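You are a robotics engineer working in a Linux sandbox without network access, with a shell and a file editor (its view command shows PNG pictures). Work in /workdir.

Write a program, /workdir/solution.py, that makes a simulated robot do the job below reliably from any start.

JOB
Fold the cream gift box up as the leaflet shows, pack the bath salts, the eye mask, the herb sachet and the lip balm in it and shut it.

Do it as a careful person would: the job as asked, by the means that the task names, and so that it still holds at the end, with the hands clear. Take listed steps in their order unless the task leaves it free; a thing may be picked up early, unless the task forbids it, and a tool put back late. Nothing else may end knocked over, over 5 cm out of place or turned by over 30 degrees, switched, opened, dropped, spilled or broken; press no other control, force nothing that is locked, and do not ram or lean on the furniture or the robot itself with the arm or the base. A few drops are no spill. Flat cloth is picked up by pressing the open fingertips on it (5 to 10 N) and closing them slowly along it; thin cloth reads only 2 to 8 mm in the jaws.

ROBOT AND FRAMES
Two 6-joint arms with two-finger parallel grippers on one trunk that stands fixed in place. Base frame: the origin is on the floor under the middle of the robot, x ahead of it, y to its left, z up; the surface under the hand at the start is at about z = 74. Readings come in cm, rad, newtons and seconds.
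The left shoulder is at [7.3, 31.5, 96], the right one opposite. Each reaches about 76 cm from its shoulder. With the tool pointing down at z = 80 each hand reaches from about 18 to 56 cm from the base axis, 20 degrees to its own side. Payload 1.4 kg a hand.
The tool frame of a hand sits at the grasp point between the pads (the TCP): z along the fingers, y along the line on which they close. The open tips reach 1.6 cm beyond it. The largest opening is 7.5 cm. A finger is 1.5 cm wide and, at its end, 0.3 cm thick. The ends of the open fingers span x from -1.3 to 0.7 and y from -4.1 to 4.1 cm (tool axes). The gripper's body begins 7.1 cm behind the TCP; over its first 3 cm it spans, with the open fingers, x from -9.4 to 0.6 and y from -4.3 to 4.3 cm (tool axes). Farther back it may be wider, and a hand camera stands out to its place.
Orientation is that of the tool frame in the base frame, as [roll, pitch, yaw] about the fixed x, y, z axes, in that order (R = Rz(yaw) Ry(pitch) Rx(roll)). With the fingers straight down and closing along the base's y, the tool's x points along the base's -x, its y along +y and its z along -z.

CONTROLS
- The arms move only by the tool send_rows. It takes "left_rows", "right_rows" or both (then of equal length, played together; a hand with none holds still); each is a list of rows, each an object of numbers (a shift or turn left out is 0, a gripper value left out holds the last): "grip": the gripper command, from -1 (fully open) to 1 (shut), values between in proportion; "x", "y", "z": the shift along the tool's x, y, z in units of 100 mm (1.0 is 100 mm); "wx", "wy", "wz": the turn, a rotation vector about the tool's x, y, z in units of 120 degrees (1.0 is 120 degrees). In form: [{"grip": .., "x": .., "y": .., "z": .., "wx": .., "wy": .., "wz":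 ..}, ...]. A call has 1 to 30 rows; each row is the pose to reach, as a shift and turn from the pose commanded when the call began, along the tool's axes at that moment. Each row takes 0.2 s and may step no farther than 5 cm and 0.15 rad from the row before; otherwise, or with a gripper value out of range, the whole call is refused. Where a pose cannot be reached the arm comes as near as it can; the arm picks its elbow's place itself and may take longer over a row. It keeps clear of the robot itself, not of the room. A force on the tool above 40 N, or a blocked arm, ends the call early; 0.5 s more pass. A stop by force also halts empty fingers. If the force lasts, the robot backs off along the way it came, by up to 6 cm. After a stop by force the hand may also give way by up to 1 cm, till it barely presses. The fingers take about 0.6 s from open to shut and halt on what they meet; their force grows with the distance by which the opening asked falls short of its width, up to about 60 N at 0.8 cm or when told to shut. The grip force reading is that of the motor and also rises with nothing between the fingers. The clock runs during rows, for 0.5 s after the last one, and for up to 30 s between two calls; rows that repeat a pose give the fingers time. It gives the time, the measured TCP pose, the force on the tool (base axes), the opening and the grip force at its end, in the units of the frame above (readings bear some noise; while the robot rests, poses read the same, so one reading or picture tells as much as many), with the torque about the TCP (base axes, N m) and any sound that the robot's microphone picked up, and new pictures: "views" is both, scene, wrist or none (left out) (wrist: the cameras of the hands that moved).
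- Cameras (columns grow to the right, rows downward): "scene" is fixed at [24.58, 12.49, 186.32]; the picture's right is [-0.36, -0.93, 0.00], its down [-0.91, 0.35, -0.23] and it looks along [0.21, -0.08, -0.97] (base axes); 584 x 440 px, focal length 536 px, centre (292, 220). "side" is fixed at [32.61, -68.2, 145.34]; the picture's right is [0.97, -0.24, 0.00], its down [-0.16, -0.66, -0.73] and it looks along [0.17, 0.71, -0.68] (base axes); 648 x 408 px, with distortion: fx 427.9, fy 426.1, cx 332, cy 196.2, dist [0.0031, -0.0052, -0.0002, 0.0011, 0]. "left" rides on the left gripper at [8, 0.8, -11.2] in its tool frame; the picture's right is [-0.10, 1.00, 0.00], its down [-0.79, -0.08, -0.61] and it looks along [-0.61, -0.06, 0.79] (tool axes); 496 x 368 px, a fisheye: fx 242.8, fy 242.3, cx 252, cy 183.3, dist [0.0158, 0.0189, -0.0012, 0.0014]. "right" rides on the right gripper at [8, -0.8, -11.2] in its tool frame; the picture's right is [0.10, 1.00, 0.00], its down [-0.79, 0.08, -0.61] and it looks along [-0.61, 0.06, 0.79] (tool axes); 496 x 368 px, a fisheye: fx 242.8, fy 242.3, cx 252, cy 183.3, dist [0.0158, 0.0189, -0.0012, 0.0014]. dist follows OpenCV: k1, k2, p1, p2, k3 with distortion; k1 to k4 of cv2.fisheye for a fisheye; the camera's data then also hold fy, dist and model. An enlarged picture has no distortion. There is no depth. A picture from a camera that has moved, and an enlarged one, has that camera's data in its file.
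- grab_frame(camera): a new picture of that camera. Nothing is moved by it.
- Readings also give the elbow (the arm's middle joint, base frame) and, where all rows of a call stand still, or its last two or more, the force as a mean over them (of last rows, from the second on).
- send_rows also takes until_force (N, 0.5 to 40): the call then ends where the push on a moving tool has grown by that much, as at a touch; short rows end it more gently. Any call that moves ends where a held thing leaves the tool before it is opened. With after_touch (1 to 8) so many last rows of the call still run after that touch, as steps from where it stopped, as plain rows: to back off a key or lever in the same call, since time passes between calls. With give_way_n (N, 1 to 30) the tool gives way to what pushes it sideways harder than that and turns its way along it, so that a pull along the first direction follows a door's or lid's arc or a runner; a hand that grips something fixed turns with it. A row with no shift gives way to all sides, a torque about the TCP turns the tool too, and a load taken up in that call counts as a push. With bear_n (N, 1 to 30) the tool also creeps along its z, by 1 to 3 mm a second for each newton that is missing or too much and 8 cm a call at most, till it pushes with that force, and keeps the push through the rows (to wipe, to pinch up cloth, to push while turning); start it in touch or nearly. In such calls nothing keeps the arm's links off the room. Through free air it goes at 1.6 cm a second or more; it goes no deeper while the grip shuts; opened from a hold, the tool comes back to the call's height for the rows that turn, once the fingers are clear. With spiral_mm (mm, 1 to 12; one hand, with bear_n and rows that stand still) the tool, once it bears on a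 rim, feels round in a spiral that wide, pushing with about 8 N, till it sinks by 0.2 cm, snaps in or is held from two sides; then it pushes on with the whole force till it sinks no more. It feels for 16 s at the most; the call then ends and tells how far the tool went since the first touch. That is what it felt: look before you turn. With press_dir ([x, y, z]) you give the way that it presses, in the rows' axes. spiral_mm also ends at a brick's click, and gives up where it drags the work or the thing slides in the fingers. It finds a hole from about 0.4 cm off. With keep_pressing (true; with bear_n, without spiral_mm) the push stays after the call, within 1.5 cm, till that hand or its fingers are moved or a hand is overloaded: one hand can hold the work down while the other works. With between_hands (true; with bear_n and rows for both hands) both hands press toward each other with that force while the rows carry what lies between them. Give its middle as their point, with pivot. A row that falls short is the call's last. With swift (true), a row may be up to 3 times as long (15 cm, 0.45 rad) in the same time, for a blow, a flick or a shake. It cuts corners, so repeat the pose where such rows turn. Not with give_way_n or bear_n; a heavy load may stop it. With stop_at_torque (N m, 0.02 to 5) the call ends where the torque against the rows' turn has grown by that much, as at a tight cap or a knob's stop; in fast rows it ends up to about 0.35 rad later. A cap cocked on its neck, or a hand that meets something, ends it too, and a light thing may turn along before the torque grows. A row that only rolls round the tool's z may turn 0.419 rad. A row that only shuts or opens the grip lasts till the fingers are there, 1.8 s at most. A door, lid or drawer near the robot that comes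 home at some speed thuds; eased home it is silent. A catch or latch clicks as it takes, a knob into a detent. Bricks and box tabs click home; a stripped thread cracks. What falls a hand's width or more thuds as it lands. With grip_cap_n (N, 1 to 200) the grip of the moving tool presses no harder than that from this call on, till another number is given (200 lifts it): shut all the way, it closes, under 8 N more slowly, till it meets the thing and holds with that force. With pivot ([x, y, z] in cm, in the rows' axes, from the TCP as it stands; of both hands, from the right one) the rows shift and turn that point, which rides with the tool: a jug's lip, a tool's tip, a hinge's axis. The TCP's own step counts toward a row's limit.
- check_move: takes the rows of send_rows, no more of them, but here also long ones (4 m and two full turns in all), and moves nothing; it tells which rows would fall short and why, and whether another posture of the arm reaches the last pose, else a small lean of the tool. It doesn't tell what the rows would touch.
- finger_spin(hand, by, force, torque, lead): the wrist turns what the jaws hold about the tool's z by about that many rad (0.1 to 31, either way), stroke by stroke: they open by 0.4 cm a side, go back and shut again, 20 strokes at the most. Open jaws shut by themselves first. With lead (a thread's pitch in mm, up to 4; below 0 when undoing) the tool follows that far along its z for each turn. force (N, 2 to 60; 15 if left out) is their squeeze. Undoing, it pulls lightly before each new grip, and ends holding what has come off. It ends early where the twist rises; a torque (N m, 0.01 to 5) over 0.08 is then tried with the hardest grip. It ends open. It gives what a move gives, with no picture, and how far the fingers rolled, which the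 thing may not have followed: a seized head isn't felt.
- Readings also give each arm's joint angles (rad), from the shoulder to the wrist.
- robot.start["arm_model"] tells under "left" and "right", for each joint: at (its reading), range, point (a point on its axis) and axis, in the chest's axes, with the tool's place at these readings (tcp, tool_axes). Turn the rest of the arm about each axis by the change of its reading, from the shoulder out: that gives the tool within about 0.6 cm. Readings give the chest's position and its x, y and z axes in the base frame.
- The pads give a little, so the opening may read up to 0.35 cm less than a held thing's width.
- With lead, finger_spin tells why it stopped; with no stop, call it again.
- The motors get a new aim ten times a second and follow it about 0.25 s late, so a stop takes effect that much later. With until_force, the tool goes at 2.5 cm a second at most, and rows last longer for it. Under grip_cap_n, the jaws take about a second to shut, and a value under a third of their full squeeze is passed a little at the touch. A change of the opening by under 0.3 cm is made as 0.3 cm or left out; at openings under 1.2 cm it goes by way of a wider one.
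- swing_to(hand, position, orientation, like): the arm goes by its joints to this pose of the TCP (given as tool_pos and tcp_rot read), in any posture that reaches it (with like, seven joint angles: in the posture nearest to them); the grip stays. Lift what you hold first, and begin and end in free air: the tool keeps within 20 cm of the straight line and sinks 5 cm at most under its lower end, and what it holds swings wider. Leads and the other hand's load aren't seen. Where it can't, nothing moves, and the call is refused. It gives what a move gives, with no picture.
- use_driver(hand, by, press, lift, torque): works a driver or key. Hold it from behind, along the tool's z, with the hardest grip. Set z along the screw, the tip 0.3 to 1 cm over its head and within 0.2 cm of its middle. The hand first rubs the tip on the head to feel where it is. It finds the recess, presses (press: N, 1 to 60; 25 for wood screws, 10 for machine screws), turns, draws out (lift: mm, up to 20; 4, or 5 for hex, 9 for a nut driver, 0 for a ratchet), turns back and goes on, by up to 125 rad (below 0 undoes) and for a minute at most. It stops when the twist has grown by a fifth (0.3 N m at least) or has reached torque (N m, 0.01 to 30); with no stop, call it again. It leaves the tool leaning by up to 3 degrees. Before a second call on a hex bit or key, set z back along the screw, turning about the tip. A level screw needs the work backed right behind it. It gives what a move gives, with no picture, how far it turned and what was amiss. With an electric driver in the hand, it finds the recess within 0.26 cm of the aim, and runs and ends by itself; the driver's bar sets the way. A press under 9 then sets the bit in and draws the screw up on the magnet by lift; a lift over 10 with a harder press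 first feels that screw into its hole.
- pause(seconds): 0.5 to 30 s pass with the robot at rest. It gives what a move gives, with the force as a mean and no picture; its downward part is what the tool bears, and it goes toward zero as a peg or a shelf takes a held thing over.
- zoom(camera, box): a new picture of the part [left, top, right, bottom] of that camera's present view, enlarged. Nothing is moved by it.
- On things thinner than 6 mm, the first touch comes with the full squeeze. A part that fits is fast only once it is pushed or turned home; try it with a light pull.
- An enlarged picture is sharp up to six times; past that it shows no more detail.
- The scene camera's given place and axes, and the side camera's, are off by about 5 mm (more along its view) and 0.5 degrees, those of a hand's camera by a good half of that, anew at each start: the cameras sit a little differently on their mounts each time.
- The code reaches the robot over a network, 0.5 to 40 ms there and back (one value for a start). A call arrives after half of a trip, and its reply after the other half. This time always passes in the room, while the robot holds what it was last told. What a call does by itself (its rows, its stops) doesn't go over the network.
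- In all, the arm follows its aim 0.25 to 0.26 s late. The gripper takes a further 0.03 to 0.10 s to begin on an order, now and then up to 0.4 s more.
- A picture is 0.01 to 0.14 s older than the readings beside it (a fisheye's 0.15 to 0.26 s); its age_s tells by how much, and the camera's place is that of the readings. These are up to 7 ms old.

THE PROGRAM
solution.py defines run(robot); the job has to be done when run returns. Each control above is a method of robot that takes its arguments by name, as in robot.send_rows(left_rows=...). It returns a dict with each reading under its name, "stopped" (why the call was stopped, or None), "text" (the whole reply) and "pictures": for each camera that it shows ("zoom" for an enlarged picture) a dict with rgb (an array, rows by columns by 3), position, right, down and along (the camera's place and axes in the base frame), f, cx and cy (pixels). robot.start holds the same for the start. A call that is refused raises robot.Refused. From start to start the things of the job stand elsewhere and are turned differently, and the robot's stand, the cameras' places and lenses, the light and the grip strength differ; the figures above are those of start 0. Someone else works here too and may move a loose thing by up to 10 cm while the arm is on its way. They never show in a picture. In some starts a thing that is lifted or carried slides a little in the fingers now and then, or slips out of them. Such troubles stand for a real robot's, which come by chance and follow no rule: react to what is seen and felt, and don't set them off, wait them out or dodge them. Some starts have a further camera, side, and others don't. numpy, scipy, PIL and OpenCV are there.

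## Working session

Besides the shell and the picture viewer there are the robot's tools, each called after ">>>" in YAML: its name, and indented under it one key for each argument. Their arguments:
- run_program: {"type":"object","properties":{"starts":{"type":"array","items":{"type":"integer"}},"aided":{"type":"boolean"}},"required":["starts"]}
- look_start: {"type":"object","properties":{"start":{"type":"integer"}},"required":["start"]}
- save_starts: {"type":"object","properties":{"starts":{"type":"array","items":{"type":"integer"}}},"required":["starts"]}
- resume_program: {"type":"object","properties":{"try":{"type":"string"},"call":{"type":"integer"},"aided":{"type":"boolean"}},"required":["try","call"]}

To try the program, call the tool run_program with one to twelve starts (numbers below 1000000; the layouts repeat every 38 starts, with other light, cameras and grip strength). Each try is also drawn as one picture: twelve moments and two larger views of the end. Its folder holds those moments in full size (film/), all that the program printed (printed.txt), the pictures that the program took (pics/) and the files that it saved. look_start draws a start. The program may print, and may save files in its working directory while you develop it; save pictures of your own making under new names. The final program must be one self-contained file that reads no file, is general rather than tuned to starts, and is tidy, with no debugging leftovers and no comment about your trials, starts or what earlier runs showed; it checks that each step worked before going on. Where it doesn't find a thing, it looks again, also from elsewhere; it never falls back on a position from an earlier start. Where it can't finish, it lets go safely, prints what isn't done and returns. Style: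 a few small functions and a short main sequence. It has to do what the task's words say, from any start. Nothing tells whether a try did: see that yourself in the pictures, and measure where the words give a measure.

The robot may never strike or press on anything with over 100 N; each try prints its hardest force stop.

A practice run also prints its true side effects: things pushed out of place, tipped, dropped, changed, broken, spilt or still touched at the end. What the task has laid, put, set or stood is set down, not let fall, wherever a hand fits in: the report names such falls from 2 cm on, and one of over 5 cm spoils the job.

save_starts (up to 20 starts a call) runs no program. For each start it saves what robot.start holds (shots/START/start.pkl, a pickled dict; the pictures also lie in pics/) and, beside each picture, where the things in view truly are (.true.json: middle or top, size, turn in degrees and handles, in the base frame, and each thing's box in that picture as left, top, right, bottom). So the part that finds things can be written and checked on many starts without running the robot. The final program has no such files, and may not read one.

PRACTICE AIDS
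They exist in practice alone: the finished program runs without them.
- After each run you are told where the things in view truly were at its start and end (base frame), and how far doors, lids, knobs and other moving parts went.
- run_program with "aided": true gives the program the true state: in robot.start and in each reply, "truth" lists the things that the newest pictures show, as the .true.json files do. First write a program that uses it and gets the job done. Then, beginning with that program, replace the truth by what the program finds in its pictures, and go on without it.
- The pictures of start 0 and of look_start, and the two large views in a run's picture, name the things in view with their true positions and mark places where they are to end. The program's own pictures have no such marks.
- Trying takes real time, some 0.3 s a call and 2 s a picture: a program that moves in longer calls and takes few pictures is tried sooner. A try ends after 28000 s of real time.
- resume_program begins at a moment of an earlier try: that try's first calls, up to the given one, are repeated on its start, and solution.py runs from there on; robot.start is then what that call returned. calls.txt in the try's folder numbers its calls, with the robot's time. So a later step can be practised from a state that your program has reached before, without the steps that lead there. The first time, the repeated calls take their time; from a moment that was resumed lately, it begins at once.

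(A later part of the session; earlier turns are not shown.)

```bash
cd /workdir && for s in 420 425; do echo "--- $s"; grep -n "== pack\|Taking\|== shut" runs/105_start$s/notes.txt; awk '/== pack/{f=1} f{print; c++} c>32{exit}' runs/105_start$s/notes.txt | cut -c1-220; done
```

```text
--- 420
317:== pack 682 t=1225
355:Taking it up again: the box isn't as it was left
403:== shut 800 t=1416
== pack 682 t=1225
  == real 1858 cpu 157 [ 41.73  -9.21 139.07] off -1.0 -0.8 0.1 top=77(81) inner=102(98) | fE+=90 f=90 top=81 inner=98 s+=89 fE-=90 s-=89 bE+=84 b=13 bE-=82 wing+=89 lid=22 flap=62 wing-=89
  square 682
  locate 687 [0.97] moved 0.0 off -1.0 -0.8 0.2 top=77(81) inner=102(98) bE+=74(84)
  locate 687 [0.97] moved 0.0 off -1.0 -0.8 0.3 top=77(81) inner=102(98)
  look 687 expected bE+=74 bE-=74 | off -1.0 -0.8 0.3 top=77(81) inner=102(98) bE+=86(84) bE-=82(82)
  squared 687 off -1.0 -0.8 0.3 top=77(81) inner=102(98) bE+=86(84) bE-=82(82)
  plan 3.0 at [ 41.74  -9.21 139.28] right (-2, -12, 1) pin (-2, 24, 1) 0.4s
  locate 690 [0.97, 0.97] moved 0.1 left [-0.03 -0.21  0.19] off -1.0 -0.9 0.2 top=77(81) inner=102(98)
  locate 694 [0.97, 0.88] moved 0.1 right [-0.27 -0.03  0.04] off -1.0 -0.8 0.1 top=77(81) inner=102(98)
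     695 12>12 24>22 [-1.59 26.68  8.11] lack [-0.41 -0.06  0.2 ] F [0. 0. 0.]
     696 12>15 24>23 [-1.86 23.77  9.  ] lack [-0.14  0.06 -0.22] F [0.  0.2 0.5]
     697 15>17 25>23 [-1.85 23.02  9.77] lack [-0.15 -0.08 -0.02] F [ 0.  -0.   0.5]
     698 19>20 26>25 [-1.88 22.04 10.65] lack [-0.12 -0.03 -0.03] F [ 0.  -0.2  0.5]
     699 22>23 27>26 [-1.69 21.08 11.46] lack [-0.31 -0.06 -0.05] F [-0.  -0.2  0.5]
     700 25>27 28>27 [-1.82 19.99 12.22] lack [-0.18  0.01 -0.11] F [ 0.  -0.4  0.6]
     701 29>29 29>30 [-1.68 18.93 12.73] lack [-0.32  0.02 -0.01] F [-0.  -0.5  0.7]
     702 32>33 30>31 [-1.75 17.79 13.38] lack [-0.25  0.08 -0.14] F [-0.  -0.3  0.7]
     703 34>35 31>32 [-1.72 15.82 10.6 ] lack [-0.28 -0.03  0.13] F [-0.  -0.5  1.2]
     704 36>37 33>34 [-1.72 13.9   8.22] lack [-0.28  0.14 -0.18] F [-0.  -0.1  1.8]
     705 38>42 34>34 [-2.16 12.29  5.54] lack [ 0.16  0.35 -0.36] F [-0.  -0.3  2.3]
     706 41>45 35>32 [-2.1  12.05  5.79] lack [ 0.1   0.26 -0.2 ] F [-0.  -0.8  2.5]
     707 45>48 37>32 [-2.15 11.65  6.22] lack [ 0.15  0.31 -0.26] F [-0.  -0.9  2.8]
     708 48>51 38>32 [-2.13 11.36  6.42] lack [ 0.13  0.2  -0.11] F [ 0.  -1.2  3.1]
     709 51>54 39>32 [-2.15 10.97  6.81] lack [ 0.15  0.17 -0.18] F [ 0.  -1.1  3.3]
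     710 55>58 41>32 [-2.14 10.49  7.02] lack [ 0.14  0.2  -0.1 ] F [ 0.  -1.2  3.6]
     711 58>61 42>32 [-2.14 10.04  7.28] lack [ 0.14  0.16 -0.09] F [ 0.  -1.2  3.9]
     712 62>65 43>32 [-2.06  9.8   6.85] lack [ 0.06 -0.1   0.46] F [-0.  -1.2  4. ]
     713 65>70 44>32 [-2.07  9.05  7.24] lack [0.07 0.15 0.16] F [-0.   0.3  4.1]
     714 69>75 45>33 [-1.98  8.37  7.46] lack [-0.02  0.32 -0.01] F [0.  0.5 4.1]
     715 73>78 46>34 [-1.97  7.89  7.47] lack [-0.03  0.29 -0.  ] F [0.  0.1 4.3]
     716 76>80 46>35 [-1.96  7.6   7.35] lack [-0.04  0.07  0.09] F [ 0.  -0.3  4.4]
     717 80>85 47>35 [-1.98  7.04  7.3 ] lack [-0.02  0.13  0.1 ] F [ 0.  -0.1  4.6]
--- 425
187:Taking it up again: a move was stopped: row 2 (row 2: the arm would meet the other arm; short by 0.6 cm and 0.087 rad)
329:== pack 716 t=1262
365:Taking it up again: the box isn't as it was left
415:== shut 831 t=1446
== pack 716 t=1262
  == real 1839 cpu 150 [ 38.   -10.09 165.61] off 0.5 0.1 0.6 fE+=85(90) wing-=95(89) fE-=85(90) | s+=89 fE+=90 bE+=84 f=90 top=79 b=16 wing+=88 inner=100 lid=20 s-=88 flap=62 wing-=89 fE-=90 bE-=81
  square 716
  locate 721 [0.95] moved 0.1 off 0.5 0.1 0.7 fE+=85(90) bE+=74(84) wing-=95(89) fE-=85(90) bE-=74(81)
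  locate 721 [0.95] moved 0.0 off 0.5 0.1 0.7 fE+=85(90) wing-=95(89) fE-=85(90)
  look 721 expected bE+=74 bE-=74 | off 0.5 0.1 0.7 fE+=85(90) bE+=86(84) wing-=95(89) fE-=85(90) bE-=82(81)
  squared 721 off 0.5 0.1 0.7 fE+=85(90) bE+=86(84) wing-=95(89) fE-=85(90) bE-=82(81)
  plan 1.3 at [ 38.   -10.14 165.71] right (0, 0, 1) pin (0, 24, 1) 0.2s
  locate 724 [0.94, 0.98] moved 0.1 left [ 0.05 -0.11  0.1 ] off 0.5 0.0 0.7 fE+=85(90) wing-=94(89) fE-=85(90)
  locate 728 [0.95, 0.75, 0.95, 0.74] moved 0.2 right [-0.26  0.05  0.07] off 0.5 0.1 0.4 fE+=85(90) wing-=94(89) fE-=85(90)
     729 16>16 21>20 [ 0.18 26.18  8.82] lack [-0.18  0.07  0.35] F [0. 0. 0.]
     730 16>17 21>21 [ 0.09 23.49  9.6 ] lack [-0.09 -0.04 -0.05] F [0.  0.7 0.6]
     731 20>22 24>22 [ 0.13 22.19 10.82] lack [-0.13 -0.04 -0.09] F [0.  0.4 0.5]
     732 24>25 26>25 [ 0.05 20.84 11.76] lack [-0.05 -0.07 -0.02] F [0.  0.1 0.5]
     733 28>28 28>30 [ 0.09 19.42 12.72] lack [-0.09 -0.08 -0.15] F [ 0.  -0.   0.7]
     734 32>30 30>32 [ 0.05 17.87 13.25] lack [-0.05  0.   -0.01] F [-0.  -0.4  0.8]
     735 34>36 31>31 [ 0.17 15.49 10.82] lack [-0.17  0.31 -0.09] F [ 0.  -0.3  1.2]
     736 36>39 33>32 [ 0.16 13.83  8.35] lack [-0.16  0.22 -0.31] F [-0.  -0.1  1.7]
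     737 38>43 34>29 [ 0.21 12.45  5.43] lack [-0.21  0.19 -0.24] F [ 0.  -0.6  2.2]
     738 41>47 35>29 [ 0.47 12.01  5.74] lack [-0.47  0.31 -0.15] F [ 0.  -0.9  2.4]
     739 45>50 37>28 [ 0.62 11.68  5.97] lack [-0.62  0.28 -0.01] F [ 0.  -0.8  2.7]
     740 48>53 38>28 [ 0.02 11.26  6.6 ] lack [-0.02  0.31 -0.29] F [ 0.  -0.5  3. ]
     741 51>56 39>28 [ 0.03 10.94  6.74] lack [-0.03  0.2  -0.11] F [-0.  -1.1  3.2]
     742 55>61 41>28 [ 0.01 10.36  7.06] lack [-0.01  0.32 -0.13] F [ 0.  -1.1  3.5]
     743 58>64 42>28 [ 0.05 10.01  7.13] lack [-0.05  0.19  0.05] F [-0.  -1.2  3.8]
     744 62>68 43>28 [0.09 9.51 7.35] lack [-0.09  0.19 -0.04] F [-0.  -0.8  4. ]
     745 65>72 44>30 [0.12 9.04 7.45] lack [-0.12  0.16 -0.05] F [-0.  -0.8  4.1]
     746 69>76 45>30 [0.11 8.47 7.59] lack [-0.11  0.22 -0.14] F [-0.  -0.8  4.3]
     747 73>79 46>31 [0.19 8.08 7.53] lack [-0.19  0.1  -0.06] F [ 0.  -1.1  4.5]
     748 76>83 46>32 [0.44 7.66 7.12] lack [-0.44  0.01  0.33] F [-0.  -1.1  4.6]
     749 80>88 47>32 [0.45 7.08 7.08] lack [-0.45  0.09  0.32] F [ 0.  -0.1  4.7]
     750 84>90 48>36 [0.45 6.56 6.91] lack [-0.45  0.11  0.39] F [0.  0.4 4.8]
     751 87>90 49>42 [0.46 6.34 6.8 ] lack [-0.46 -0.16  0.38] F [0.  0.9 4.9]
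```

>>> run_program:
  starts: [512,513,514,515,516,517,518,519,520,521,522,523]

```text
start 512: the program ran to its end; ended at 1298 s after 776 calls; force stops 0; side effects: none; picture: runs/106_start512/film.png
truly, at the start (base frame, cm): cream gift box middle [46.5, -20.7, 74.1], turned -165.0 degrees; bath salts middle [61.2, 27.7, 76.2], turned 174.0 degrees; cream gift box inside top [46.5, -20.8, 74.3], turned -165.0 degrees; eye mask middle [59.7, 20.2, 76.1], turned 169.0 degrees; herb sachet middle [57.4, 5.2, 76.1], turned 168.0 degrees; lip balm middle [58.9, 12.6, 76.2], turned 175.0 degrees; cream gift box right front ear middle [33.0, -13.5, 74.1], turned to -0.0 degrees (shut 90.0, open 0.0); cream gift box inner wall middle [42.3, -5.3, 74.1], turned to 0.0 degrees (shut 90.0, open 0.0); cream gift box wall top middle [43.0, -8.0, 74.1], turned to -0.0 degrees (shut 90.0, open 0.0); cream gift box front wall middle [43.7, -10.7, 74.1], turned to -0.0 degrees (shut 90.0, open 0.0); cream gift box right side middle [35.8, -23.6, 74.1], turned to 0.0 degrees (shut 90.0, open 0.0); gift board middle [59.5, 16.4, 74.6], turned 171.0 degrees; cream gift box left front ear middle [54.4, -7.6, 74.1], turned to -0.0 degrees (shut 90.0, open 0.0); cream gift box right back ear middle [38.5, -33.6, 74.1], turned to 0.0 degrees (shut 90.0, open 0.0); cream gift box left side middle [57.2, -17.7, 74.1], turned to 0.0 degrees (shut 90.0, open 0.0); cream gift box back wall middle [49.3, -30.7, 74.1], turned to -0.0 degrees (shut 90.0, open 0.0)
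truly, at the end (base frame, cm): cream gift box middle [42.6, -8.4, 74.1], turned 142.0 degrees; bath salts middle [47.6, -8.3, 75.3], turned 141.0 degrees; cream gift box inside top [42.5, -8.6, 74.3], turned 142.0 degrees; eye mask middle [41.4, -3.5, 75.2], turned 141.0 degrees; herb sachet middle [43.2, -13.1, 75.2], turned 141.0 degrees; lip balm middle [37.6, -8.5, 75.3], turned 141.0 degrees; cream gift box left back ear middle [42.5, -18.1, 76.6], turned to 89.4 degrees (shut 90.0, open 0.0); cream gift box back wall middle [37.6, -14.7, 76.6], turned to 87.6 degrees (shut 90.0, open 0.0); cream gift box right back ear middle [33.3, -10.7, 76.6], turned to 89.4 degrees (shut 90.0, open 0.0); cream gift box lid middle [42.2, -9.0, 78.7], turned to 95.0 degrees (shut 90.0, open 0.0); cream gift box left lid wing middle [48.8, -13.9, 76.8], turned to 88.7 degrees (shut 90.0, open 0.0); cream gift box left side middle [49.4, -13.8, 76.6], turned to 89.7 degrees (shut 90.0, open 0.0); cream gift box right lid wing middle [35.8, -3.7, 76.8], turned to 87.9 degrees (shut 90.0, open 0.0)
truly, parts that move: cream gift box right front ear turns from 90 (shut) to 0 (open) degrees: -0 at the start, -6.1 to 152.6 on the way, 89.6 at the end; cream gift box inner wall turns from 90 (shut) to 0 (open) degrees: 0 at the start, 0 to 132.3 on the way, 98 at the end; cream gift box wall top turns from 90 (shut) to 0 (open) degrees: -0 at the start, -0.2 to 81.5 on the way, 81.1 at the end; cream gift box front wall turns from 90 (shut) to 0 (open) degrees: -0 at the start, -10.1 to 90.6 on the way, 89.5 at the end; cream gift box right side turns from 90 (shut) to 0 (open) degrees: 0 at the start, -0.8 to 137.5 on the way, 89.7 at the end; cream gift box left front ear turns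 from 90 (shut) to 0 (open) degrees: -0 at the start, -9.8 to 129.6 on the way, 89.6 at the end; cream gift box right back ear turns from 90 (shut) to 0 (open) degrees: 0 at the start, -6.1 to 146.9 on the way, 89.4 at the end; cream gift box left side turns from 90 (shut) to 0 (open) degrees: 0 at the start, 0 to 139.2 on the way, 89.7 at the end
The box is folded, packed and shut.

start 513: the program ran to its end; ended at 1237 s after 726 calls; force stops 0; side effects: none; picture: runs/106_start513/film.png
truly, at the start (base frame, cm): cream gift box middle [48.1, -12.8, 74.1], turned -166.0 degrees; bath salts middle [47.6, 37.9, 76.2], turned -173.0 degrees; cream gift box inside top [48.1, -13.0, 74.3], turned -166.0 degrees; eye mask middle [47.8, 30.3, 76.1], turned -178.0 degrees; herb sachet middle [48.8, 15.1, 76.1], turned -179.0 degrees; lip balm middle [48.7, 22.7, 76.2], turned -172.0 degrees; cream gift box right front ear middle [34.7, -5.4, 74.1], turned to -0.0 degrees (shut 90.0, open 0.0); cream gift box right side middle [37.3, -15.6, 74.1], turned to 0.0 degrees (shut 90.0, open 0.0); cream gift box front wall middle [45.5, -2.7, 74.1], turned to -0.0 degrees (shut 90.0, open 0.0); cream gift box wall top middle [44.8, 0.0, 74.1], turned to -0.0 degrees (shut 90.0, open 0.0); cream gift box inner wall middle [44.1, 2.6, 74.1], turned to 0.0 degrees (shut 90.0, open 0.0); cream gift box right back ear middle [39.9, -25.6, 74.1], turned to 0.0 degrees (shut 90.0, open 0.0); cream gift box back wall middle [50.7, -22.8, 74.1], turned to -0.0 degrees (shut 90.0, open 0.0); cream gift box left front ear middle [56.2, 0.1, 74.1], turned to -0.0 degrees (shut 90.0, open 0.0); cream gift box left side middle [58.8, -10.0, 74.1], turned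 to 0.0 degrees (shut 90.0, open 0.0); cream gift box right lid wing middle [43.4, -35.2, 74.1], turned to 0.0 degrees (shut 90.0, open 0.0)
truly, at the end (base frame, cm): cream gift box middle [43.0, -8.0, 74.1], turned 143.0 degrees; bath salts middle [41.9, -3.2, 75.3], turned 143.0 degrees; cream gift box inside top [42.9, -8.2, 74.3], turned 143.0 degrees; eye mask middle [37.7, -8.3, 75.2], turned 143.0 degrees; herb sachet middle [43.9, -12.8, 75.2], turned 143.0 degrees; lip balm middle [48.0, -7.9, 75.3], turned 143.0 degrees; cream gift box left back ear middle [43.3, -17.6, 76.6], turned to 89.5 degrees (shut 90.0, open 0.0); cream gift box back wall middle [38.3, -14.5, 76.6], turned to 87.6 degrees (shut 90.0, open 0.0); gift board middle [48.4, 26.5, 74.6], turned -176.0 degrees; cream gift box right back ear middle [33.8, -10.6, 76.6], turned to 89.6 degrees (shut 90.0, open 0.0); cream gift box lid middle [42.6, -8.6, 78.7], turned to 95.0 degrees (shut 90.0, open 0.0); cream gift box left lid wing middle [49.4, -13.3, 76.8], turned to 88.2 degrees (shut 90.0, open 0.0); cream gift box left side middle [50.0, -13.2, 76.6], turned to 89.7 degrees (shut 90.0, open 0.0); cream gift box right lid wing middle [36.1, -3.5, 76.8], turned to 88.7 degrees (shut 90.0, open 0.0); cream gift box right side middle [36.1, -2.9, 76.6], turned to 89.7 degrees (shut 90.0, open 0.0)
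truly, parts that move: cream gift box right front ear turns from 90 (shut) to 0 (open) degrees: -0 at the start, -4.5 to 145.8 on the way, 89.6 at the end; cream gift box right side turns from 90 (shut) to 0 (open) degrees: 0 at the start, 0 to 136.7 on the way, 89.7 at the end; cream gift box front wall turns from 90 (shut) to 0 (open) degrees: -0 at the start, -6.5 to 90.6 on the way, 89.5 at the end; cream gift box wall top turns from 90 (shut) to 0 (open) degrees: -0 at the start, -0.2 to 81.9 on the way, 81.7 at the end; cream gift box inner wall turns from 90 (shut) to 0 (open) degrees: 0 at the start, 0 to 120.9 on the way, 97.4 at the end; cream gift box right back ear turns from 90 (shut) to 0 (open) degrees: 0 at the start, -4.5 to 150.8 on the way, 89.6 at the end; cream gift box back wall turns from 90 (shut) to 0 (open) degrees: -0 at the start, -1.6 to 90.5 on the way, 87.6 at the end; cream gift box left front ear turns from 90 (shut) to 0 (open) degrees: -0 at the start, -11.7 to 136.9 on the way, 89.6 at the end
The box is folded, packed and shut.

start 514: the program ran to its end; ended at 1466 s after 866 calls; force stops 1, the hardest at 40 N; side effects: none; picture: runs/106_start514/film.png
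truly, at the start (base frame, cm): cream gift box middle [42.8, -7.9, 74.1], turned 158.0 degrees; bath salts middle [52.2, 38.7, 76.2], turned -142.0 degrees; cream gift box inside top [42.8, -8.0, 74.3], turned 158.0 degrees; eye mask middle [56.2, 32.2, 76.1], turned -147.0 degrees; herb sachet middle [64.9, 19.7, 76.1], turned -148.0 degrees; lip balm middle [60.8, 26.2, 76.2], turned -141.0 degrees; cream gift box right side middle [32.5, -3.7, 74.1], turned to -0.0 degrees (shut 90.0, open 0.0); cream gift box right back ear middle [28.6, -13.2, 74.1], turned to 0.0 degrees (shut 90.0, open 0.0); cream gift box right front ear middle [36.5, 6.1, 74.1], turned to -0.0 degrees (shut 90.0, open 0.0); cream gift box back wall middle [38.9, -17.5, 74.1], turned to -0.0 degrees (shut 90.0, open 0.0); cream gift box front wall middle [46.8, 1.7, 74.1], turned to -0.0 degrees (shut 90.0, open 0.0); cream gift box right lid wing middle [25.7, -23.1, 74.1], turned to 0.0 degrees (shut 90.0, open 0.0); cream gift box wall top middle [47.8, 4.3, 74.1], turned to -0.0 degrees (shut 90.0, open 0.0); cream gift box inner wall middle [48.9, 6.9, 74.1], turned to -0.0 degrees (shut 90.0, open 0.0); cream gift box lid middle [35.2, -26.6, 74.1], turned to -0.0 degrees (shut 90.0, open 0.0); cream gift box left side middle [53.1, -12.1, 74.1], turned to -0.0 degrees (shut 90.0, open 0.0)
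truly, at the end (base frame, cm): cream gift box middle [42.3, -9.0, 74.1], turned 145.0 degrees; bath salts middle [40.4, -4.0, 75.3], turned 144.0 degrees; cream gift box inside top [42.2, -9.2, 74.3], turned 145.0 degrees; eye mask middle [37.4, -9.3, 75.2], turned 145.0 degrees; herb sachet middle [46.6, -8.5, 75.2], turned 145.0 degrees; lip balm middle [43.2, -13.7, 75.3], turned 144.0 degrees; cream gift box left back ear middle [42.7, -18.7, 76.6], turned to 89.4 degrees (shut 90.0, open 0.0); cream gift box back wall middle [37.7, -15.6, 76.6], turned to 87.6 degrees (shut 90.0, open 0.0); cream gift box right back ear middle [33.1, -11.8, 76.6], turned to 89.4 degrees (shut 90.0, open 0.0); cream gift box lid middle [41.9, -9.6, 78.7], turned to 95.0 degrees (shut 90.0, open 0.0); cream gift box left lid wing middle [48.7, -14.2, 76.8], turned to 88.5 degrees (shut 90.0, open 0.0); cream gift box left side middle [49.4, -14.0, 76.6], turned to 89.7 degrees (shut 90.0, open 0.0); gift board middle [58.7, 29.3, 74.6], turned -145.0 degrees; cream gift box right lid wing middle [35.3, -4.7, 76.8], turned to 88.3 degrees (shut 90.0, open 0.0); cream gift box right side middle [35.2, -4.1, 76.6], turned to 89.7 degrees (shut 90.0, open 0.0)
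truly, parts that move: cream gift box right side turns from 90 (shut) to 0 (open) degrees: -0 at the start, -0 to 136.9 on the way, 89.7 at the end; cream gift box right back ear turns from 90 (shut) to 0 (open) degrees: 0 at the start, -4.8 to 148.9 on the way, 89.4 at the end; cream gift box right front ear turns from 90 (shut) to 0 (open) degrees: -0 at the start, -4.8 to 149.4 on the way, 89.6 at the end; cream gift box back wall turns from 90 (shut) to 0 (open) degrees: -0 at the start, -1.6 to 90.5 on the way, 87.6 at the end; cream gift box front wall turns from 90 (shut) to 0 (open) degrees: -0 at the start, -3.6 to 98.1 on the way, 89.5 at the end; cream gift box right lid wing turns from 90 (shut) to 0 (open) degrees: 0 at the start, -1 to 152.8 on the way, 88.3 at the end; cream gift box wall top turns from 90 (shut) to 0 (open) degrees: -0 at the start, -0.2 to 80.8 on the way, 80.5 at the end; cream gift box inner wall turns from 90 (shut) to 0 (open) degrees: -0 at the start, -0 to 121.5 on the way, 98.5 at the end
Taking it up again: a move was stopped: row 2 (row 2: the arm would meet the other arm; short by 1.3 cm and 0.07 rad)
The box is folded, packed and shut.

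start 515: the program ran to its end; ended at 1377 s after 803 calls; force stops 0; side effects: none; picture: runs/106_start515/film.png
truly, at the start (base frame, cm): cream gift box middle [43.5, -28.6, 74.1], turned 171.0 degrees; bath salts middle [52.9, 0.2, 76.2], turned 20.0 degrees; cream gift box inside top [43.5, -28.7, 74.3], turned 171.0 degrees; eye mask middle [51.2, 7.6, 76.1], turned 15.0 degrees; herb sachet middle [46.8, 22.2, 76.1], turned 14.0 degrees; lip balm middle [48.6, 14.8, 76.2], turned 21.0 degrees; cream gift box right front ear middle [34.1, -16.5, 74.1], turned to -0.0 degrees (shut 90.0, open 0.0); cream gift box right side middle [32.5, -26.9, 74.1], turned to 0.0 degrees (shut 90.0, open 0.0); cream gift box inner wall middle [45.9, -12.8, 74.1], turned to 0.0 degrees (shut 90.0, open 0.0); cream gift box wall top middle [45.5, -15.5, 74.1], turned to -0.0 degrees (shut 90.0, open 0.0); cream gift box front wall middle [45.1, -18.3, 74.1], turned to -0.0 degrees (shut 90.0, open 0.0); cream gift box right back ear middle [31.0, -37.1, 74.1], turned to 0.0 degrees (shut 90.0, open 0.0); cream gift box left front ear middle [56.0, -19.8, 74.1], turned to -0.0 degrees (shut 90.0, open 0.0); cream gift box back wall middle [42.0, -38.8, 74.1], turned to -0.0 degrees (shut 90.0, open 0.0); gift board middle [49.7, 11.1, 74.6], turned 17.0 degrees; cream gift box left side middle [54.5, -30.2, 74.1], turned to 0.0 degrees (shut 90.0, open 0.0)
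truly, at the end (base frame, cm): cream gift box middle [36.9, -9.6, 74.1], turned 152.0 degrees; bath salts middle [38.7, -14.0, 75.3], turned -26.0 degrees; cream gift box inside top [36.8, -9.7, 74.3], turned 152.0 degrees; eye mask middle [41.3, -8.4, 75.2], turned -29.0 degrees; cream gift box back wall middle [33.1, -16.7, 76.6], turned to 87.6 degrees (shut 90.0, open 0.0); cream gift box left back ear middle [38.6, -19.0, 76.6], turned to 89.4 degrees (shut 90.0, open 0.0); cream gift box right back ear middle [28.1, -13.6, 76.6], turned to 89.4 degrees (shut 90.0, open 0.0); cream gift box lid middle [36.5, -10.2, 78.7], turned to 95.0 degrees (shut 90.0, open 0.0); cream gift box left lid wing middle [43.9, -13.8, 76.8], turned to 88.4 degrees (shut 90.0, open 0.0); cream gift box left side middle [44.5, -13.6, 76.6], turned to 89.7 degrees (shut 90.0, open 0.0); cream gift box right lid wing middle [29.3, -6.2, 76.8], turned to 87.9 degrees (shut 90.0, open 0.0); cream gift box right side middle [29.2, -5.5, 76.6], turned to 89.7 degrees (shut 90.0, open 0.0)
truly, parts that move: cream gift box right front ear turns from 90 (shut) to 0 (open) degrees: -0 at the start, -6.3 to 146.2 on the way, 89.6 at the end; cream gift box right side turns from 90 (shut) to 0 (open) degrees: 0 at the start, 0 to 137.6 on the way, 89.7 at the end; cream gift box inner wall turns from 90 (shut) to 0 (open) degrees: 0 at the start, 0 to 136.6 on the way, 100.4 at the end; cream gift box wall top turns from 90 (shut) to 0 (open) degrees: -0 at the start, -0.2 to 79.8 on the way, 78.6 at the end; cream gift box front wall turns from 90 (shut) to 0 (open) degrees: -0 at the start, -6.9 to 90.6 on the way, 89.5 at the end; cream gift box right back ear turns from 90 (shut) to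 0 (open) degrees: 0 at the start, -6.3 to 151 on the way, 89.4 at the end; cream gift box left front ear turns from 90 (shut) to 0 (open) degrees: -0 at the start, -6.3 to 144.3 on the way, 89.6 at the end; cream gift box back wall turns from 90 (shut) to 0 (open) degrees: -0 at the start, -5.5 to 90.5 on the way, 87.6 at the end
Taking it up again: a move was stopped: row 1 (row 1: the arm can't take that pose from this posture; short by 0.0 cm and 0.052 rad)
The box is folded, packed and shut.

start 516: the program ran to its end; ended at 1424 s after 803 calls; force stops 0; side effects: none; picture: runs/106_start516/film.png
truly, at the start (base frame, cm): cream gift box middle [43.4, -2.5, 74.1], turned 170.0 degrees; bath salts middle [50.8, 22.8, 76.2], turned 41.0 degrees; cream gift box inside top [43.4, -2.7, 74.3], turned 170.0 degrees; eye mask middle [46.4, 29.0, 76.1], turned 36.0 degrees; herb sachet middle [37.1, 41.0, 76.1], turned 35.0 degrees; lip balm middle [41.5, 34.8, 76.2], turned 42.0 degrees; cream gift box right side middle [32.5, -0.6, 74.1], turned to 0.0 degrees (shut 90.0, open 0.0); cream gift box right front ear middle [34.3, 9.7, 74.1], turned to -0.0 degrees (shut 90.0, open 0.0); cream gift box right back ear middle [30.7, -10.8, 74.1], turned to 0.0 degrees (shut 90.0, open 0.0); cream gift box front wall middle [45.2, 7.7, 74.1], turned to -0.0 degrees (shut 90.0, open 0.0); gift board middle [43.8, 31.8, 74.6], turned 38.0 degrees; cream gift box wall top middle [45.7, 10.4, 74.1], turned to -0.0 degrees (shut 90.0, open 0.0); cream gift box back wall middle [41.6, -12.8, 74.1], turned to -0.0 degrees (shut 90.0, open 0.0); cream gift box inner wall middle [46.2, 13.1, 74.1], turned to 0.0 degrees (shut 90.0, open 0.0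); cream gift box right lid wing middle [29.9, -21.0, 74.1], turned to 0.0 degrees (shut 90.0, open 0.0); cream gift box left side middle [54.4, -4.5, 74.1], turned to 0.0 degrees (shut 90.0, open 0.0)
truly, at the end (base frame, cm): cream gift box middle [38.1, -9.5, 74.1], turned 180.0 degrees; bath salts middle [34.2, -6.4, 75.3], turned -1.0 degrees; cream gift box inside top [38.1, -9.7, 74.3], turned 180.0 degrees; eye mask middle [41.9, -6.4, 75.2], turned -2.0 degrees; lip balm middle [34.4, -12.6, 75.3], turned 0.0 degrees; gift board middle [43.8, 31.8, 74.6], turned 38.0 degrees; cream gift box right back ear middle [32.2, -17.1, 76.6], turned to 89.4 degrees (shut 90.0, open 0.0); cream gift box back wall middle [38.1, -17.5, 76.6], turned to 87.6 degrees (shut 90.0, open 0.0); cream gift box left back ear middle [44.0, -17.1, 76.6], turned to 89.4 degrees (shut 90.0, open 0.0); cream gift box right lid wing middle [29.8, -10.0, 76.8], turned to 88.1 degrees (shut 90.0, open 0.0); cream gift box right side middle [29.4, -9.5, 76.6], turned to 89.7 degrees (shut 90.0, open 0.0); cream gift box lid middle [38.1, -10.2, 78.7], turned to 95.0 degrees (shut 90.0, open 0.0); cream gift box left lid wing middle [46.3, -10.0, 76.8], turned to 88.6 degrees (shut 90.0, open 0.0); cream gift box left side middle [46.8, -9.5, 76.6], turned to 89.7 degrees (shut 90.0, open 0.0)
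truly, parts that move: cream gift box right side turns from 90 (shut) to 0 (open) degrees: 0 at the start, 0 to 137.2 on the way, 89.7 at the end; cream gift box right front ear turns from 90 (shut) to 0 (open) degrees: -0 at the start, -5.5 to 151.1 on the way, 89.6 at the end; cream gift box right back ear turns from 90 (shut) to 0 (open) degrees: 0 at the start, -5.5 to 150.1 on the way, 89.4 at the end; cream gift box front wall turns from 90 (shut) to 0 (open) degrees: -0 at the start, -1.7 to 90.6 on the way, 89.5 at the end; cream gift box wall top turns from 90 (shut) to 0 (open) degrees: -0 at the start, -0.2 to 82.3 on the way, 82 at the end; cream gift box back wall turns from 90 (shut) to 0 (open) degrees: -0 at the start, -1.6 to 90.5 on the way, 87.6 at the end; cream gift box inner wall turns from 90 (shut) to 0 (open) degrees: 0 at the start, 0 to 123.4 on the way, 97.1 at the end; cream gift box right lid wing turns from 90 (shut) to 0 (open) degrees: 0 at the start, 0 to 152.6 on the way, 88.1 at the end
The box is folded, packed and shut.

start 517: the program ran to its end; ended at 1282 s after 769 calls; force stops 0; side effects: none; picture: runs/106_start517/film.png
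truly, at the start (base frame, cm): cream gift box middle [53.4, -23.9, 74.1], turned 165.0 degrees; bath salts middle [68.0, 2.0, 76.2], turned 13.0 degrees; cream gift box inside top [53.3, -24.1, 74.3], turned 165.0 degrees; eye mask middle [67.1, 9.5, 76.1], turned 8.0 degrees; herb sachet middle [64.4, 24.5, 76.1], turned 7.0 degrees; lip balm middle [65.3, 16.9, 76.2], turned 14.0 degrees; cream gift box right side middle [42.6, -21.1, 74.1], turned to 0.0 degrees (shut 90.0, open 0.0); cream gift box right front ear middle [45.3, -10.9, 74.1], turned to -0.0 degrees (shut 90.0, open 0.0); cream gift box right back ear middle [40.0, -31.0, 74.1], turned to 0.0 degrees (shut 90.0, open 0.0); cream gift box front wall middle [56.0, -13.9, 74.1], turned to -0.0 degrees (shut 90.0, open 0.0); cream gift box wall top middle [56.7, -11.2, 74.1], turned to -0.0 degrees (shut 90.0, open 0.0); cream gift box back wall middle [50.7, -33.9, 74.1], turned to -0.0 degrees (shut 90.0, open 0.0); cream gift box inner wall middle [57.4, -8.5, 74.1], turned to 0.0 degrees (shut 90.0, open 0.0); cream gift box right lid wing middle [38.4, -41.2, 74.1], turned to 0.0 degrees (shut 90.0, open 0.0); cream gift box lid middle [48.2, -43.5, 74.1], turned to 0.0 degrees (shut 90.0, open 0.0); cream gift box left side middle [64.1, -26.7, 74.1], turned to 0.0 degrees (shut 90.0, open 0.0)
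truly, at the end (base frame, cm): cream gift box middle [41.7, -9.2, 74.1], turned 144.0 degrees; bath salts middle [40.5, -4.9, 75.3], turned -36.0 degrees; cream gift box inside top [41.6, -9.3, 74.3], turned 144.0 degrees; eye mask middle [36.1, -9.3, 75.2], turned -38.0 degrees; herb sachet middle [42.8, -13.9, 75.2], turned -37.0 degrees; lip balm middle [46.9, -9.2, 75.3], turned -37.0 degrees; cream gift box left back ear middle [42.0, -18.8, 76.6], turned to 89.4 degrees (shut 90.0, open 0.0); cream gift box back wall middle [37.0, -15.6, 76.6], turned to 87.6 degrees (shut 90.0, open 0.0); cream gift box right back ear middle [32.5, -11.8, 76.6], turned to 89.4 degrees (shut 90.0, open 0.0); cream gift box lid middle [41.3, -9.8, 78.7], turned to 95.0 degrees (shut 90.0, open 0.0); cream gift box left lid wing middle [48.1, -14.5, 76.8], turned to 88.5 degrees (shut 90.0, open 0.0); cream gift box left side middle [48.7, -14.3, 76.6], turned to 89.7 degrees (shut 90.0, open 0.0); cream gift box right lid wing middle [34.8, -4.7, 76.8], turned to 88.7 degrees (shut 90.0, open 0.0); cream gift box right side middle [34.7, -4.1, 76.6], turned to 89.7 degrees (shut 90.0, open 0.0)
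truly, parts that move: cream gift box right side turns from 90 (shut) to 0 (open) degrees: 0 at the start, 0 to 139 on the way, 89.7 at the end; cream gift box right front ear turns from 90 (shut) to 0 (open) degrees: -0 at the start, -9.3 to 152 on the way, 89.6 at the end; cream gift box right back ear turns from 90 (shut) to 0 (open) degrees: 0 at the start, -9.3 to 150.7 on the way, 89.4 at the end; cream gift box front wall turns from 90 (shut) to 0 (open) degrees: -0 at the start, -1.2 to 92.9 on the way, 89.5 at the end; cream gift box wall top turns from 90 (shut) to 0 (open) degrees: -0 at the start, -0.2 to 81.9 on the way, 81.6 at the end; cream gift box back wall turns from 90 (shut) to 0 (open) degrees: -0 at the start, -4.8 to 90.5 on the way, 87.6 at the end; cream gift box inner wall turns from 90 (shut) to 0 (open) degrees: 0 at the start, 0 to 121.8 on the way, 97.5 at the end; cream gift box right lid wing turns from 90 (shut) to 0 (open) degrees: 0 at the start, 0 to 153.4 on the way, 88.7 at the end
The box is folded, packed and shut.

start 518: the program ran to its end; ended at 1570 s after 902 calls; force stops 0; side effects: none; picture: runs/106_start518/film.png
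truly, at the start (base frame, cm): cream gift box middle [53.6, -25.0, 74.1], turned 148.0 degrees; bath salts middle [50.0, 8.5, 76.2], turned -87.0 degrees; cream gift box inside top [53.5, -25.2, 74.3], turned 148.0 degrees; eye mask middle [57.6, 8.2, 76.1], turned -92.0 degrees; herb sachet middle [72.8, 8.2, 76.1], turned -93.0 degrees; lip balm middle [65.2, 8.6, 76.2], turned -86.0 degrees; cream gift box right back ear middle [38.7, -27.9, 74.1], turned to 0.0 degrees (shut 90.0, open 0.0); cream gift box right side middle [44.2, -19.1, 74.1], turned to 0.0 degrees (shut 90.0, open 0.0); cream gift box right lid wing middle [34.2, -37.1, 74.1], turned to 0.0 degrees (shut 90.0, open 0.0); cream gift box right front ear middle [49.8, -10.2, 74.1], turned to -0.0 degrees (shut 90.0, open 0.0); cream gift box back wall middle [48.1, -33.8, 74.1], turned to -0.0 degrees (shut 90.0, open 0.0); cream gift box lid middle [42.9, -42.2, 74.1], turned to -0.0 degrees (shut 90.0, open 0.0); cream gift box front wall middle [59.1, -16.2, 74.1], turned to -0.0 degrees (shut 90.0, open 0.0); cream gift box wall top middle [60.6, -13.9, 74.1], turned to -0.0 degrees (shut 90.0, open 0.0); cream gift box inner wall middle [62.1, -11.5, 74.1], turned to -0.0 degrees (shut 90.0, open 0.0); cream gift box lid flap middle [37.9, -50.1, 74.1], turned to 0.0 degrees (shut 90.0, open 0.0)
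truly, at the end (base frame, cm): cream gift box middle [46.3, -8.9, 74.1], turned 142.0 degrees; bath salts middle [41.1, -9.3, 75.3], turned -38.0 degrees; cream gift box inside top [46.2, -9.0, 74.3], turned 142.0 degrees; eye mask middle [47.5, -13.8, 75.2], turned -39.0 degrees; herb sachet middle [51.7, -9.1, 75.2], turned -38.0 degrees; lip balm middle [45.2, -4.7, 75.3], turned -38.0 degrees; cream gift box back wall middle [41.4, -15.2, 76.6], turned to 87.6 degrees (shut 90.0, open 0.0); cream gift box left back ear middle [46.3, -18.5, 76.6], turned to 89.5 degrees (shut 90.0, open 0.0); cream gift box right back ear middle [37.0, -11.2, 76.6], turned to 89.4 degrees (shut 90.0, open 0.0); cream gift box lid middle [45.9, -9.4, 78.7], turned to 95.0 degrees (shut 90.0, open 0.0); cream gift box left lid wing middle [52.5, -14.4, 76.8], turned to 88.6 degrees (shut 90.0, open 0.0); cream gift box left side middle [53.1, -14.2, 76.6], turned to 89.7 degrees (shut 90.0, open 0.0)
truly, parts that move: cream gift box right back ear turns from 90 (shut) to 0 (open) degrees: 0 at the start, -12.2 to 149.7 on the way, 89.4 at the end; cream gift box right side turns from 90 (shut) to 0 (open) degrees: 0 at the start, 0 to 140.4 on the way, 89.7 at the end; cream gift box right lid wing turns from 90 (shut) to 0 (open) degrees: 0 at the start, 0 to 153.1 on the way, 88.5 at the end; cream gift box right front ear turns from 90 (shut) to 0 (open) degrees: -0 at the start, -12.2 to 145.4 on the way, 89.6 at the end; cream gift box back wall turns from 90 (shut) to 0 (open) degrees: -0 at the start, -1.6 to 90.5 on the way, 87.6 at the end; cream gift box lid turns from 90 (shut) to 0 (open) degrees: -0 at the start, -1.9 to 95 on the way, 95 at the end; cream gift box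 front wall turns from 90 (shut) to 0 (open) degrees: -0 at the start, -5.9 to 92.3 on the way, 89.4 at the end; cream gift box wall top turns from 90 (shut) to 0 (open) degrees: -0 at the start, -0.3 to 83.8 on the way, 83.5 at the end
Taking it up again: the hands find no room for it
The box is folded, packed and shut.

start 519: the program ran to its end; ended at 1283 s after 733 calls; force stops 0; side effects: none; picture: runs/106_start519/film.png
truly, at the start (base frame, cm): cream gift box middle [38.9, -16.6, 74.1], turned 156.0 degrees; bath salts middle [46.3, 12.8, 76.2], turned 64.0 degrees; cream gift box inside top [38.8, -16.7, 74.3], turned 156.0 degrees; eye mask middle [39.9, 16.9, 76.1], turned 59.0 degrees; herb sachet middle [26.7, 24.3, 76.1], turned 58.0 degrees; lip balm middle [33.1, 20.3, 76.2], turned 65.0 degrees; cream gift box right side middle [28.7, -12.1, 74.1], turned to 0.0 degrees (shut 90.0, open 0.0); gift board middle [36.4, 18.4, 74.6], turned 61.0 degrees; cream gift box right front ear middle [33.0, -2.5, 74.1], turned to -0.0 degrees (shut 90.0, open 0.0); cream gift box right back ear middle [24.6, -21.5, 74.1], turned to 0.0 degrees (shut 90.0, open 0.0); cream gift box front wall middle [43.1, -7.1, 74.1], turned to -0.0 degrees (shut 90.0, open 0.0); cream gift box wall top middle [44.2, -4.5, 74.1], turned to -0.0 degrees (shut 90.0, open 0.0); cream gift box inner wall middle [45.3, -2.0, 74.1], turned to 0.0 degrees (shut 90.0, open 0.0); cream gift box back wall middle [34.7, -26.1, 74.1], turned to -0.0 degrees (shut 90.0, open 0.0); cream gift box right lid wing middle [21.4, -31.3, 74.1], turned to 0.0 degrees (shut 90.0, open 0.0); cream gift box left side middle [49.1, -21.1, 74.1], turned to 0.0 degrees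 (shut 90.0, open 0.0)
truly, at the end (base frame, cm): cream gift box middle [41.3, -8.6, 74.1], turned 141.0 degrees; bath salts middle [42.6, -14.0, 75.3], turned 140.0 degrees; cream gift box inside top [41.2, -8.8, 74.3], turned 141.0 degrees; eye mask middle [35.9, -8.8, 75.2], turned -39.0 degrees; herb sachet middle [39.9, -3.8, 75.2], turned -40.0 degrees; lip balm middle [45.9, -8.9, 75.3], turned -40.0 degrees; gift board middle [36.4, 18.4, 74.6], turned 61.0 degrees; cream gift box left back ear middle [41.1, -18.2, 76.6], turned to 89.4 degrees (shut 90.0, open 0.0); cream gift box back wall middle [36.3, -14.8, 76.6], turned to 87.6 degrees (shut 90.0, open 0.0); cream gift box right back ear middle [31.9, -10.8, 76.6], turned to 89.4 degrees (shut 90.0, open 0.0); cream gift box lid middle [40.9, -9.2, 78.7], turned to 95.0 degrees (shut 90.0, open 0.0); cream gift box left lid wing middle [47.4, -14.2, 76.8], turned to 88.8 degrees (shut 90.0, open 0.0); cream gift box left side middle [48.0, -14.1, 76.6], turned to 89.7 degrees (shut 90.0, open 0.0); cream gift box right lid wing middle [34.6, -3.8, 76.8], turned to 88.5 degrees (shut 90.0, open 0.0)
truly, parts that move: cream gift box right side turns from 90 (shut) to 0 (open) degrees: 0 at the start, 0 to 138.4 on the way, 89.7 at the end; cream gift box right front ear turns from 90 (shut) to 0 (open) degrees: -0 at the start, -8.1 to 154.3 on the way, 89.6 at the end; cream gift box right back ear turns from 90 (shut) to 0 (open) degrees: 0 at the start, -8 to 155.5 on the way, 89.4 at the end; cream gift box front wall turns from 90 (shut) to 0 (open) degrees: -0 at the start, -0.4 to 90.5 on the way, 89.5 at the end; cream gift box wall top turns from 90 (shut) to 0 (open) degrees: -0 at the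 start, -0.3 to 80.7 on the way, 80.4 at the end; cream gift box inner wall turns from 90 (shut) to 0 (open) degrees: 0 at the start, 0 to 124.9 on the way, 98.7 at the end; cream gift box back wall turns from 90 (shut) to 0 (open) degrees: -0 at the start, -4.7 to 90.5 on the way, 87.6 at the end; cream gift box right lid wing turns from 90 (shut) to 0 (open) degrees: 0 at the start, 0 to 153 on the way, 88.5 at the end
The box is folded, packed and shut.

start 520: the program ran to its end; ended at 1380 s after 803 calls; force stops 0; side effects: none; picture: runs/106_start520/film.png
truly, at the start (base frame, cm): cream gift box middle [51.0, -20.0, 74.1], turned 146.0 degrees; bath salts middle [60.2, 7.8, 76.2], turned 44.0 degrees; cream gift box inside top [50.9, -20.2, 74.3], turned 146.0 degrees; eye mask middle [55.5, 13.7, 76.1], turned 39.0 degrees; herb sachet middle [45.5, 25.1, 76.1], turned 38.0 degrees; lip balm middle [50.2, 19.2, 76.2], turned 45.0 degrees; cream gift box right side middle [41.8, -13.7, 74.1], turned to 0.0 degrees (shut 90.0, open 0.0); cream gift box right back ear middle [36.0, -22.3, 74.1], turned to 0.0 degrees (shut 90.0, open 0.0); cream gift box right front ear middle [47.8, -5.1, 74.1], turned to -0.0 degrees (shut 90.0, open 0.0); cream gift box right lid wing middle [31.1, -31.3, 74.1], turned to 0.0 degrees (shut 90.0, open 0.0); cream gift box back wall middle [45.1, -28.6, 74.1], turned to -0.0 degrees (shut 90.0, open 0.0); cream gift box front wall middle [56.9, -11.5, 74.1], turned to -0.0 degrees (shut 90.0, open 0.0); cream gift box lid middle [39.6, -36.7, 74.1], turned to -0.0 degrees (shut 90.0, open 0.0); cream gift box wall top middle [58.4, -9.2, 74.1], turned to -0.0 degrees (shut 90.0, open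 0.0); cream gift box inner wall middle [60.0, -6.9, 74.1], turned to -0.0 degrees (shut 90.0, open 0.0)
truly, at the end (base frame, cm): cream gift box middle [34.7, -9.3, 74.1], turned 178.0 degrees; bath salts middle [38.1, -12.2, 75.3], turned -1.0 degrees; cream gift box inside top [34.7, -9.5, 74.3], turned 178.0 degrees; eye mask middle [31.1, -5.7, 75.2], turned -4.0 degrees; herb sachet middle [30.6, -12.0, 75.2], turned -3.0 degrees; lip balm middle [38.5, -6.1, 75.3], turned -3.0 degrees; cream gift box right back ear middle [28.5, -16.7, 76.6], turned to 89.5 degrees (shut 90.0, open 0.0); cream gift box back wall middle [34.4, -17.3, 76.6], turned to 87.6 degrees (shut 90.0, open 0.0); cream gift box left back ear middle [40.3, -17.1, 76.6], turned to 89.4 degrees (shut 90.0, open 0.0); cream gift box right lid wing middle [26.4, -9.5, 76.8], turned to 87.9 degrees (shut 90.0, open 0.0); cream gift box lid middle [34.7, -10.0, 78.7], turned to 95.0 degrees (shut 90.0, open 0.0); cream gift box right side middle [26.0, -9.0, 76.6], turned to 89.7 degrees (shut 90.0, open 0.0); gift board middle [52.7, 16.3, 74.6], turned 41.0 degrees; cream gift box left lid wing middle [42.9, -10.1, 76.8], turned to 88.6 degrees (shut 90.0, open 0.0); cream gift box left side middle [43.3, -9.6, 76.6], turned to 89.7 degrees (shut 90.0, open 0.0)
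truly, parts that move: cream gift box right side turns from 90 (shut) to 0 (open) degrees: 0 at the start, -2.4 to 138.1 on the way, 89.7 at the end; cream gift box right back ear turns from 90 (shut) to 0 (open) degrees: 0 at the start, -7.5 to 150.3 on the way, 89.5 at the end; cream gift box right front ear turns from 90 (shut) to 0 (open) degrees: -0 at the start, -7.5 to 156.2 on the way, 89.6 at the end; cream gift box right lid wing turns from 90 (shut) to 0 (open) degrees: 0 at the start, -2.7 to 152 on the way, 87.9 at the end; cream gift box back wall turns from 90 (shut) to 0 (open) degrees: -0 at the start, -6.6 to 90.5 on the way, 87.6 at the end; cream gift box front wall turns from 90 (shut) to 0 (open) degrees: -0 at the start, -0 to 90.6 on the way, 89.5 at the end; cream gift box lid turns from 90 (shut) to 0 (open) degrees: -0 at the start, -0.7 to 95 on the way, 95 at the end; cream gift box wall top turns from 90 (shut) to 0 (open) degrees: -0 at the start, -0 to 81.4 on the way, 81.1 at the end
The box is folded, packed and shut.

start 521: the program ran to its end; ended at 1407 s after 798 calls; force stops 0; side effects: none; picture: runs/106_start521/film.png
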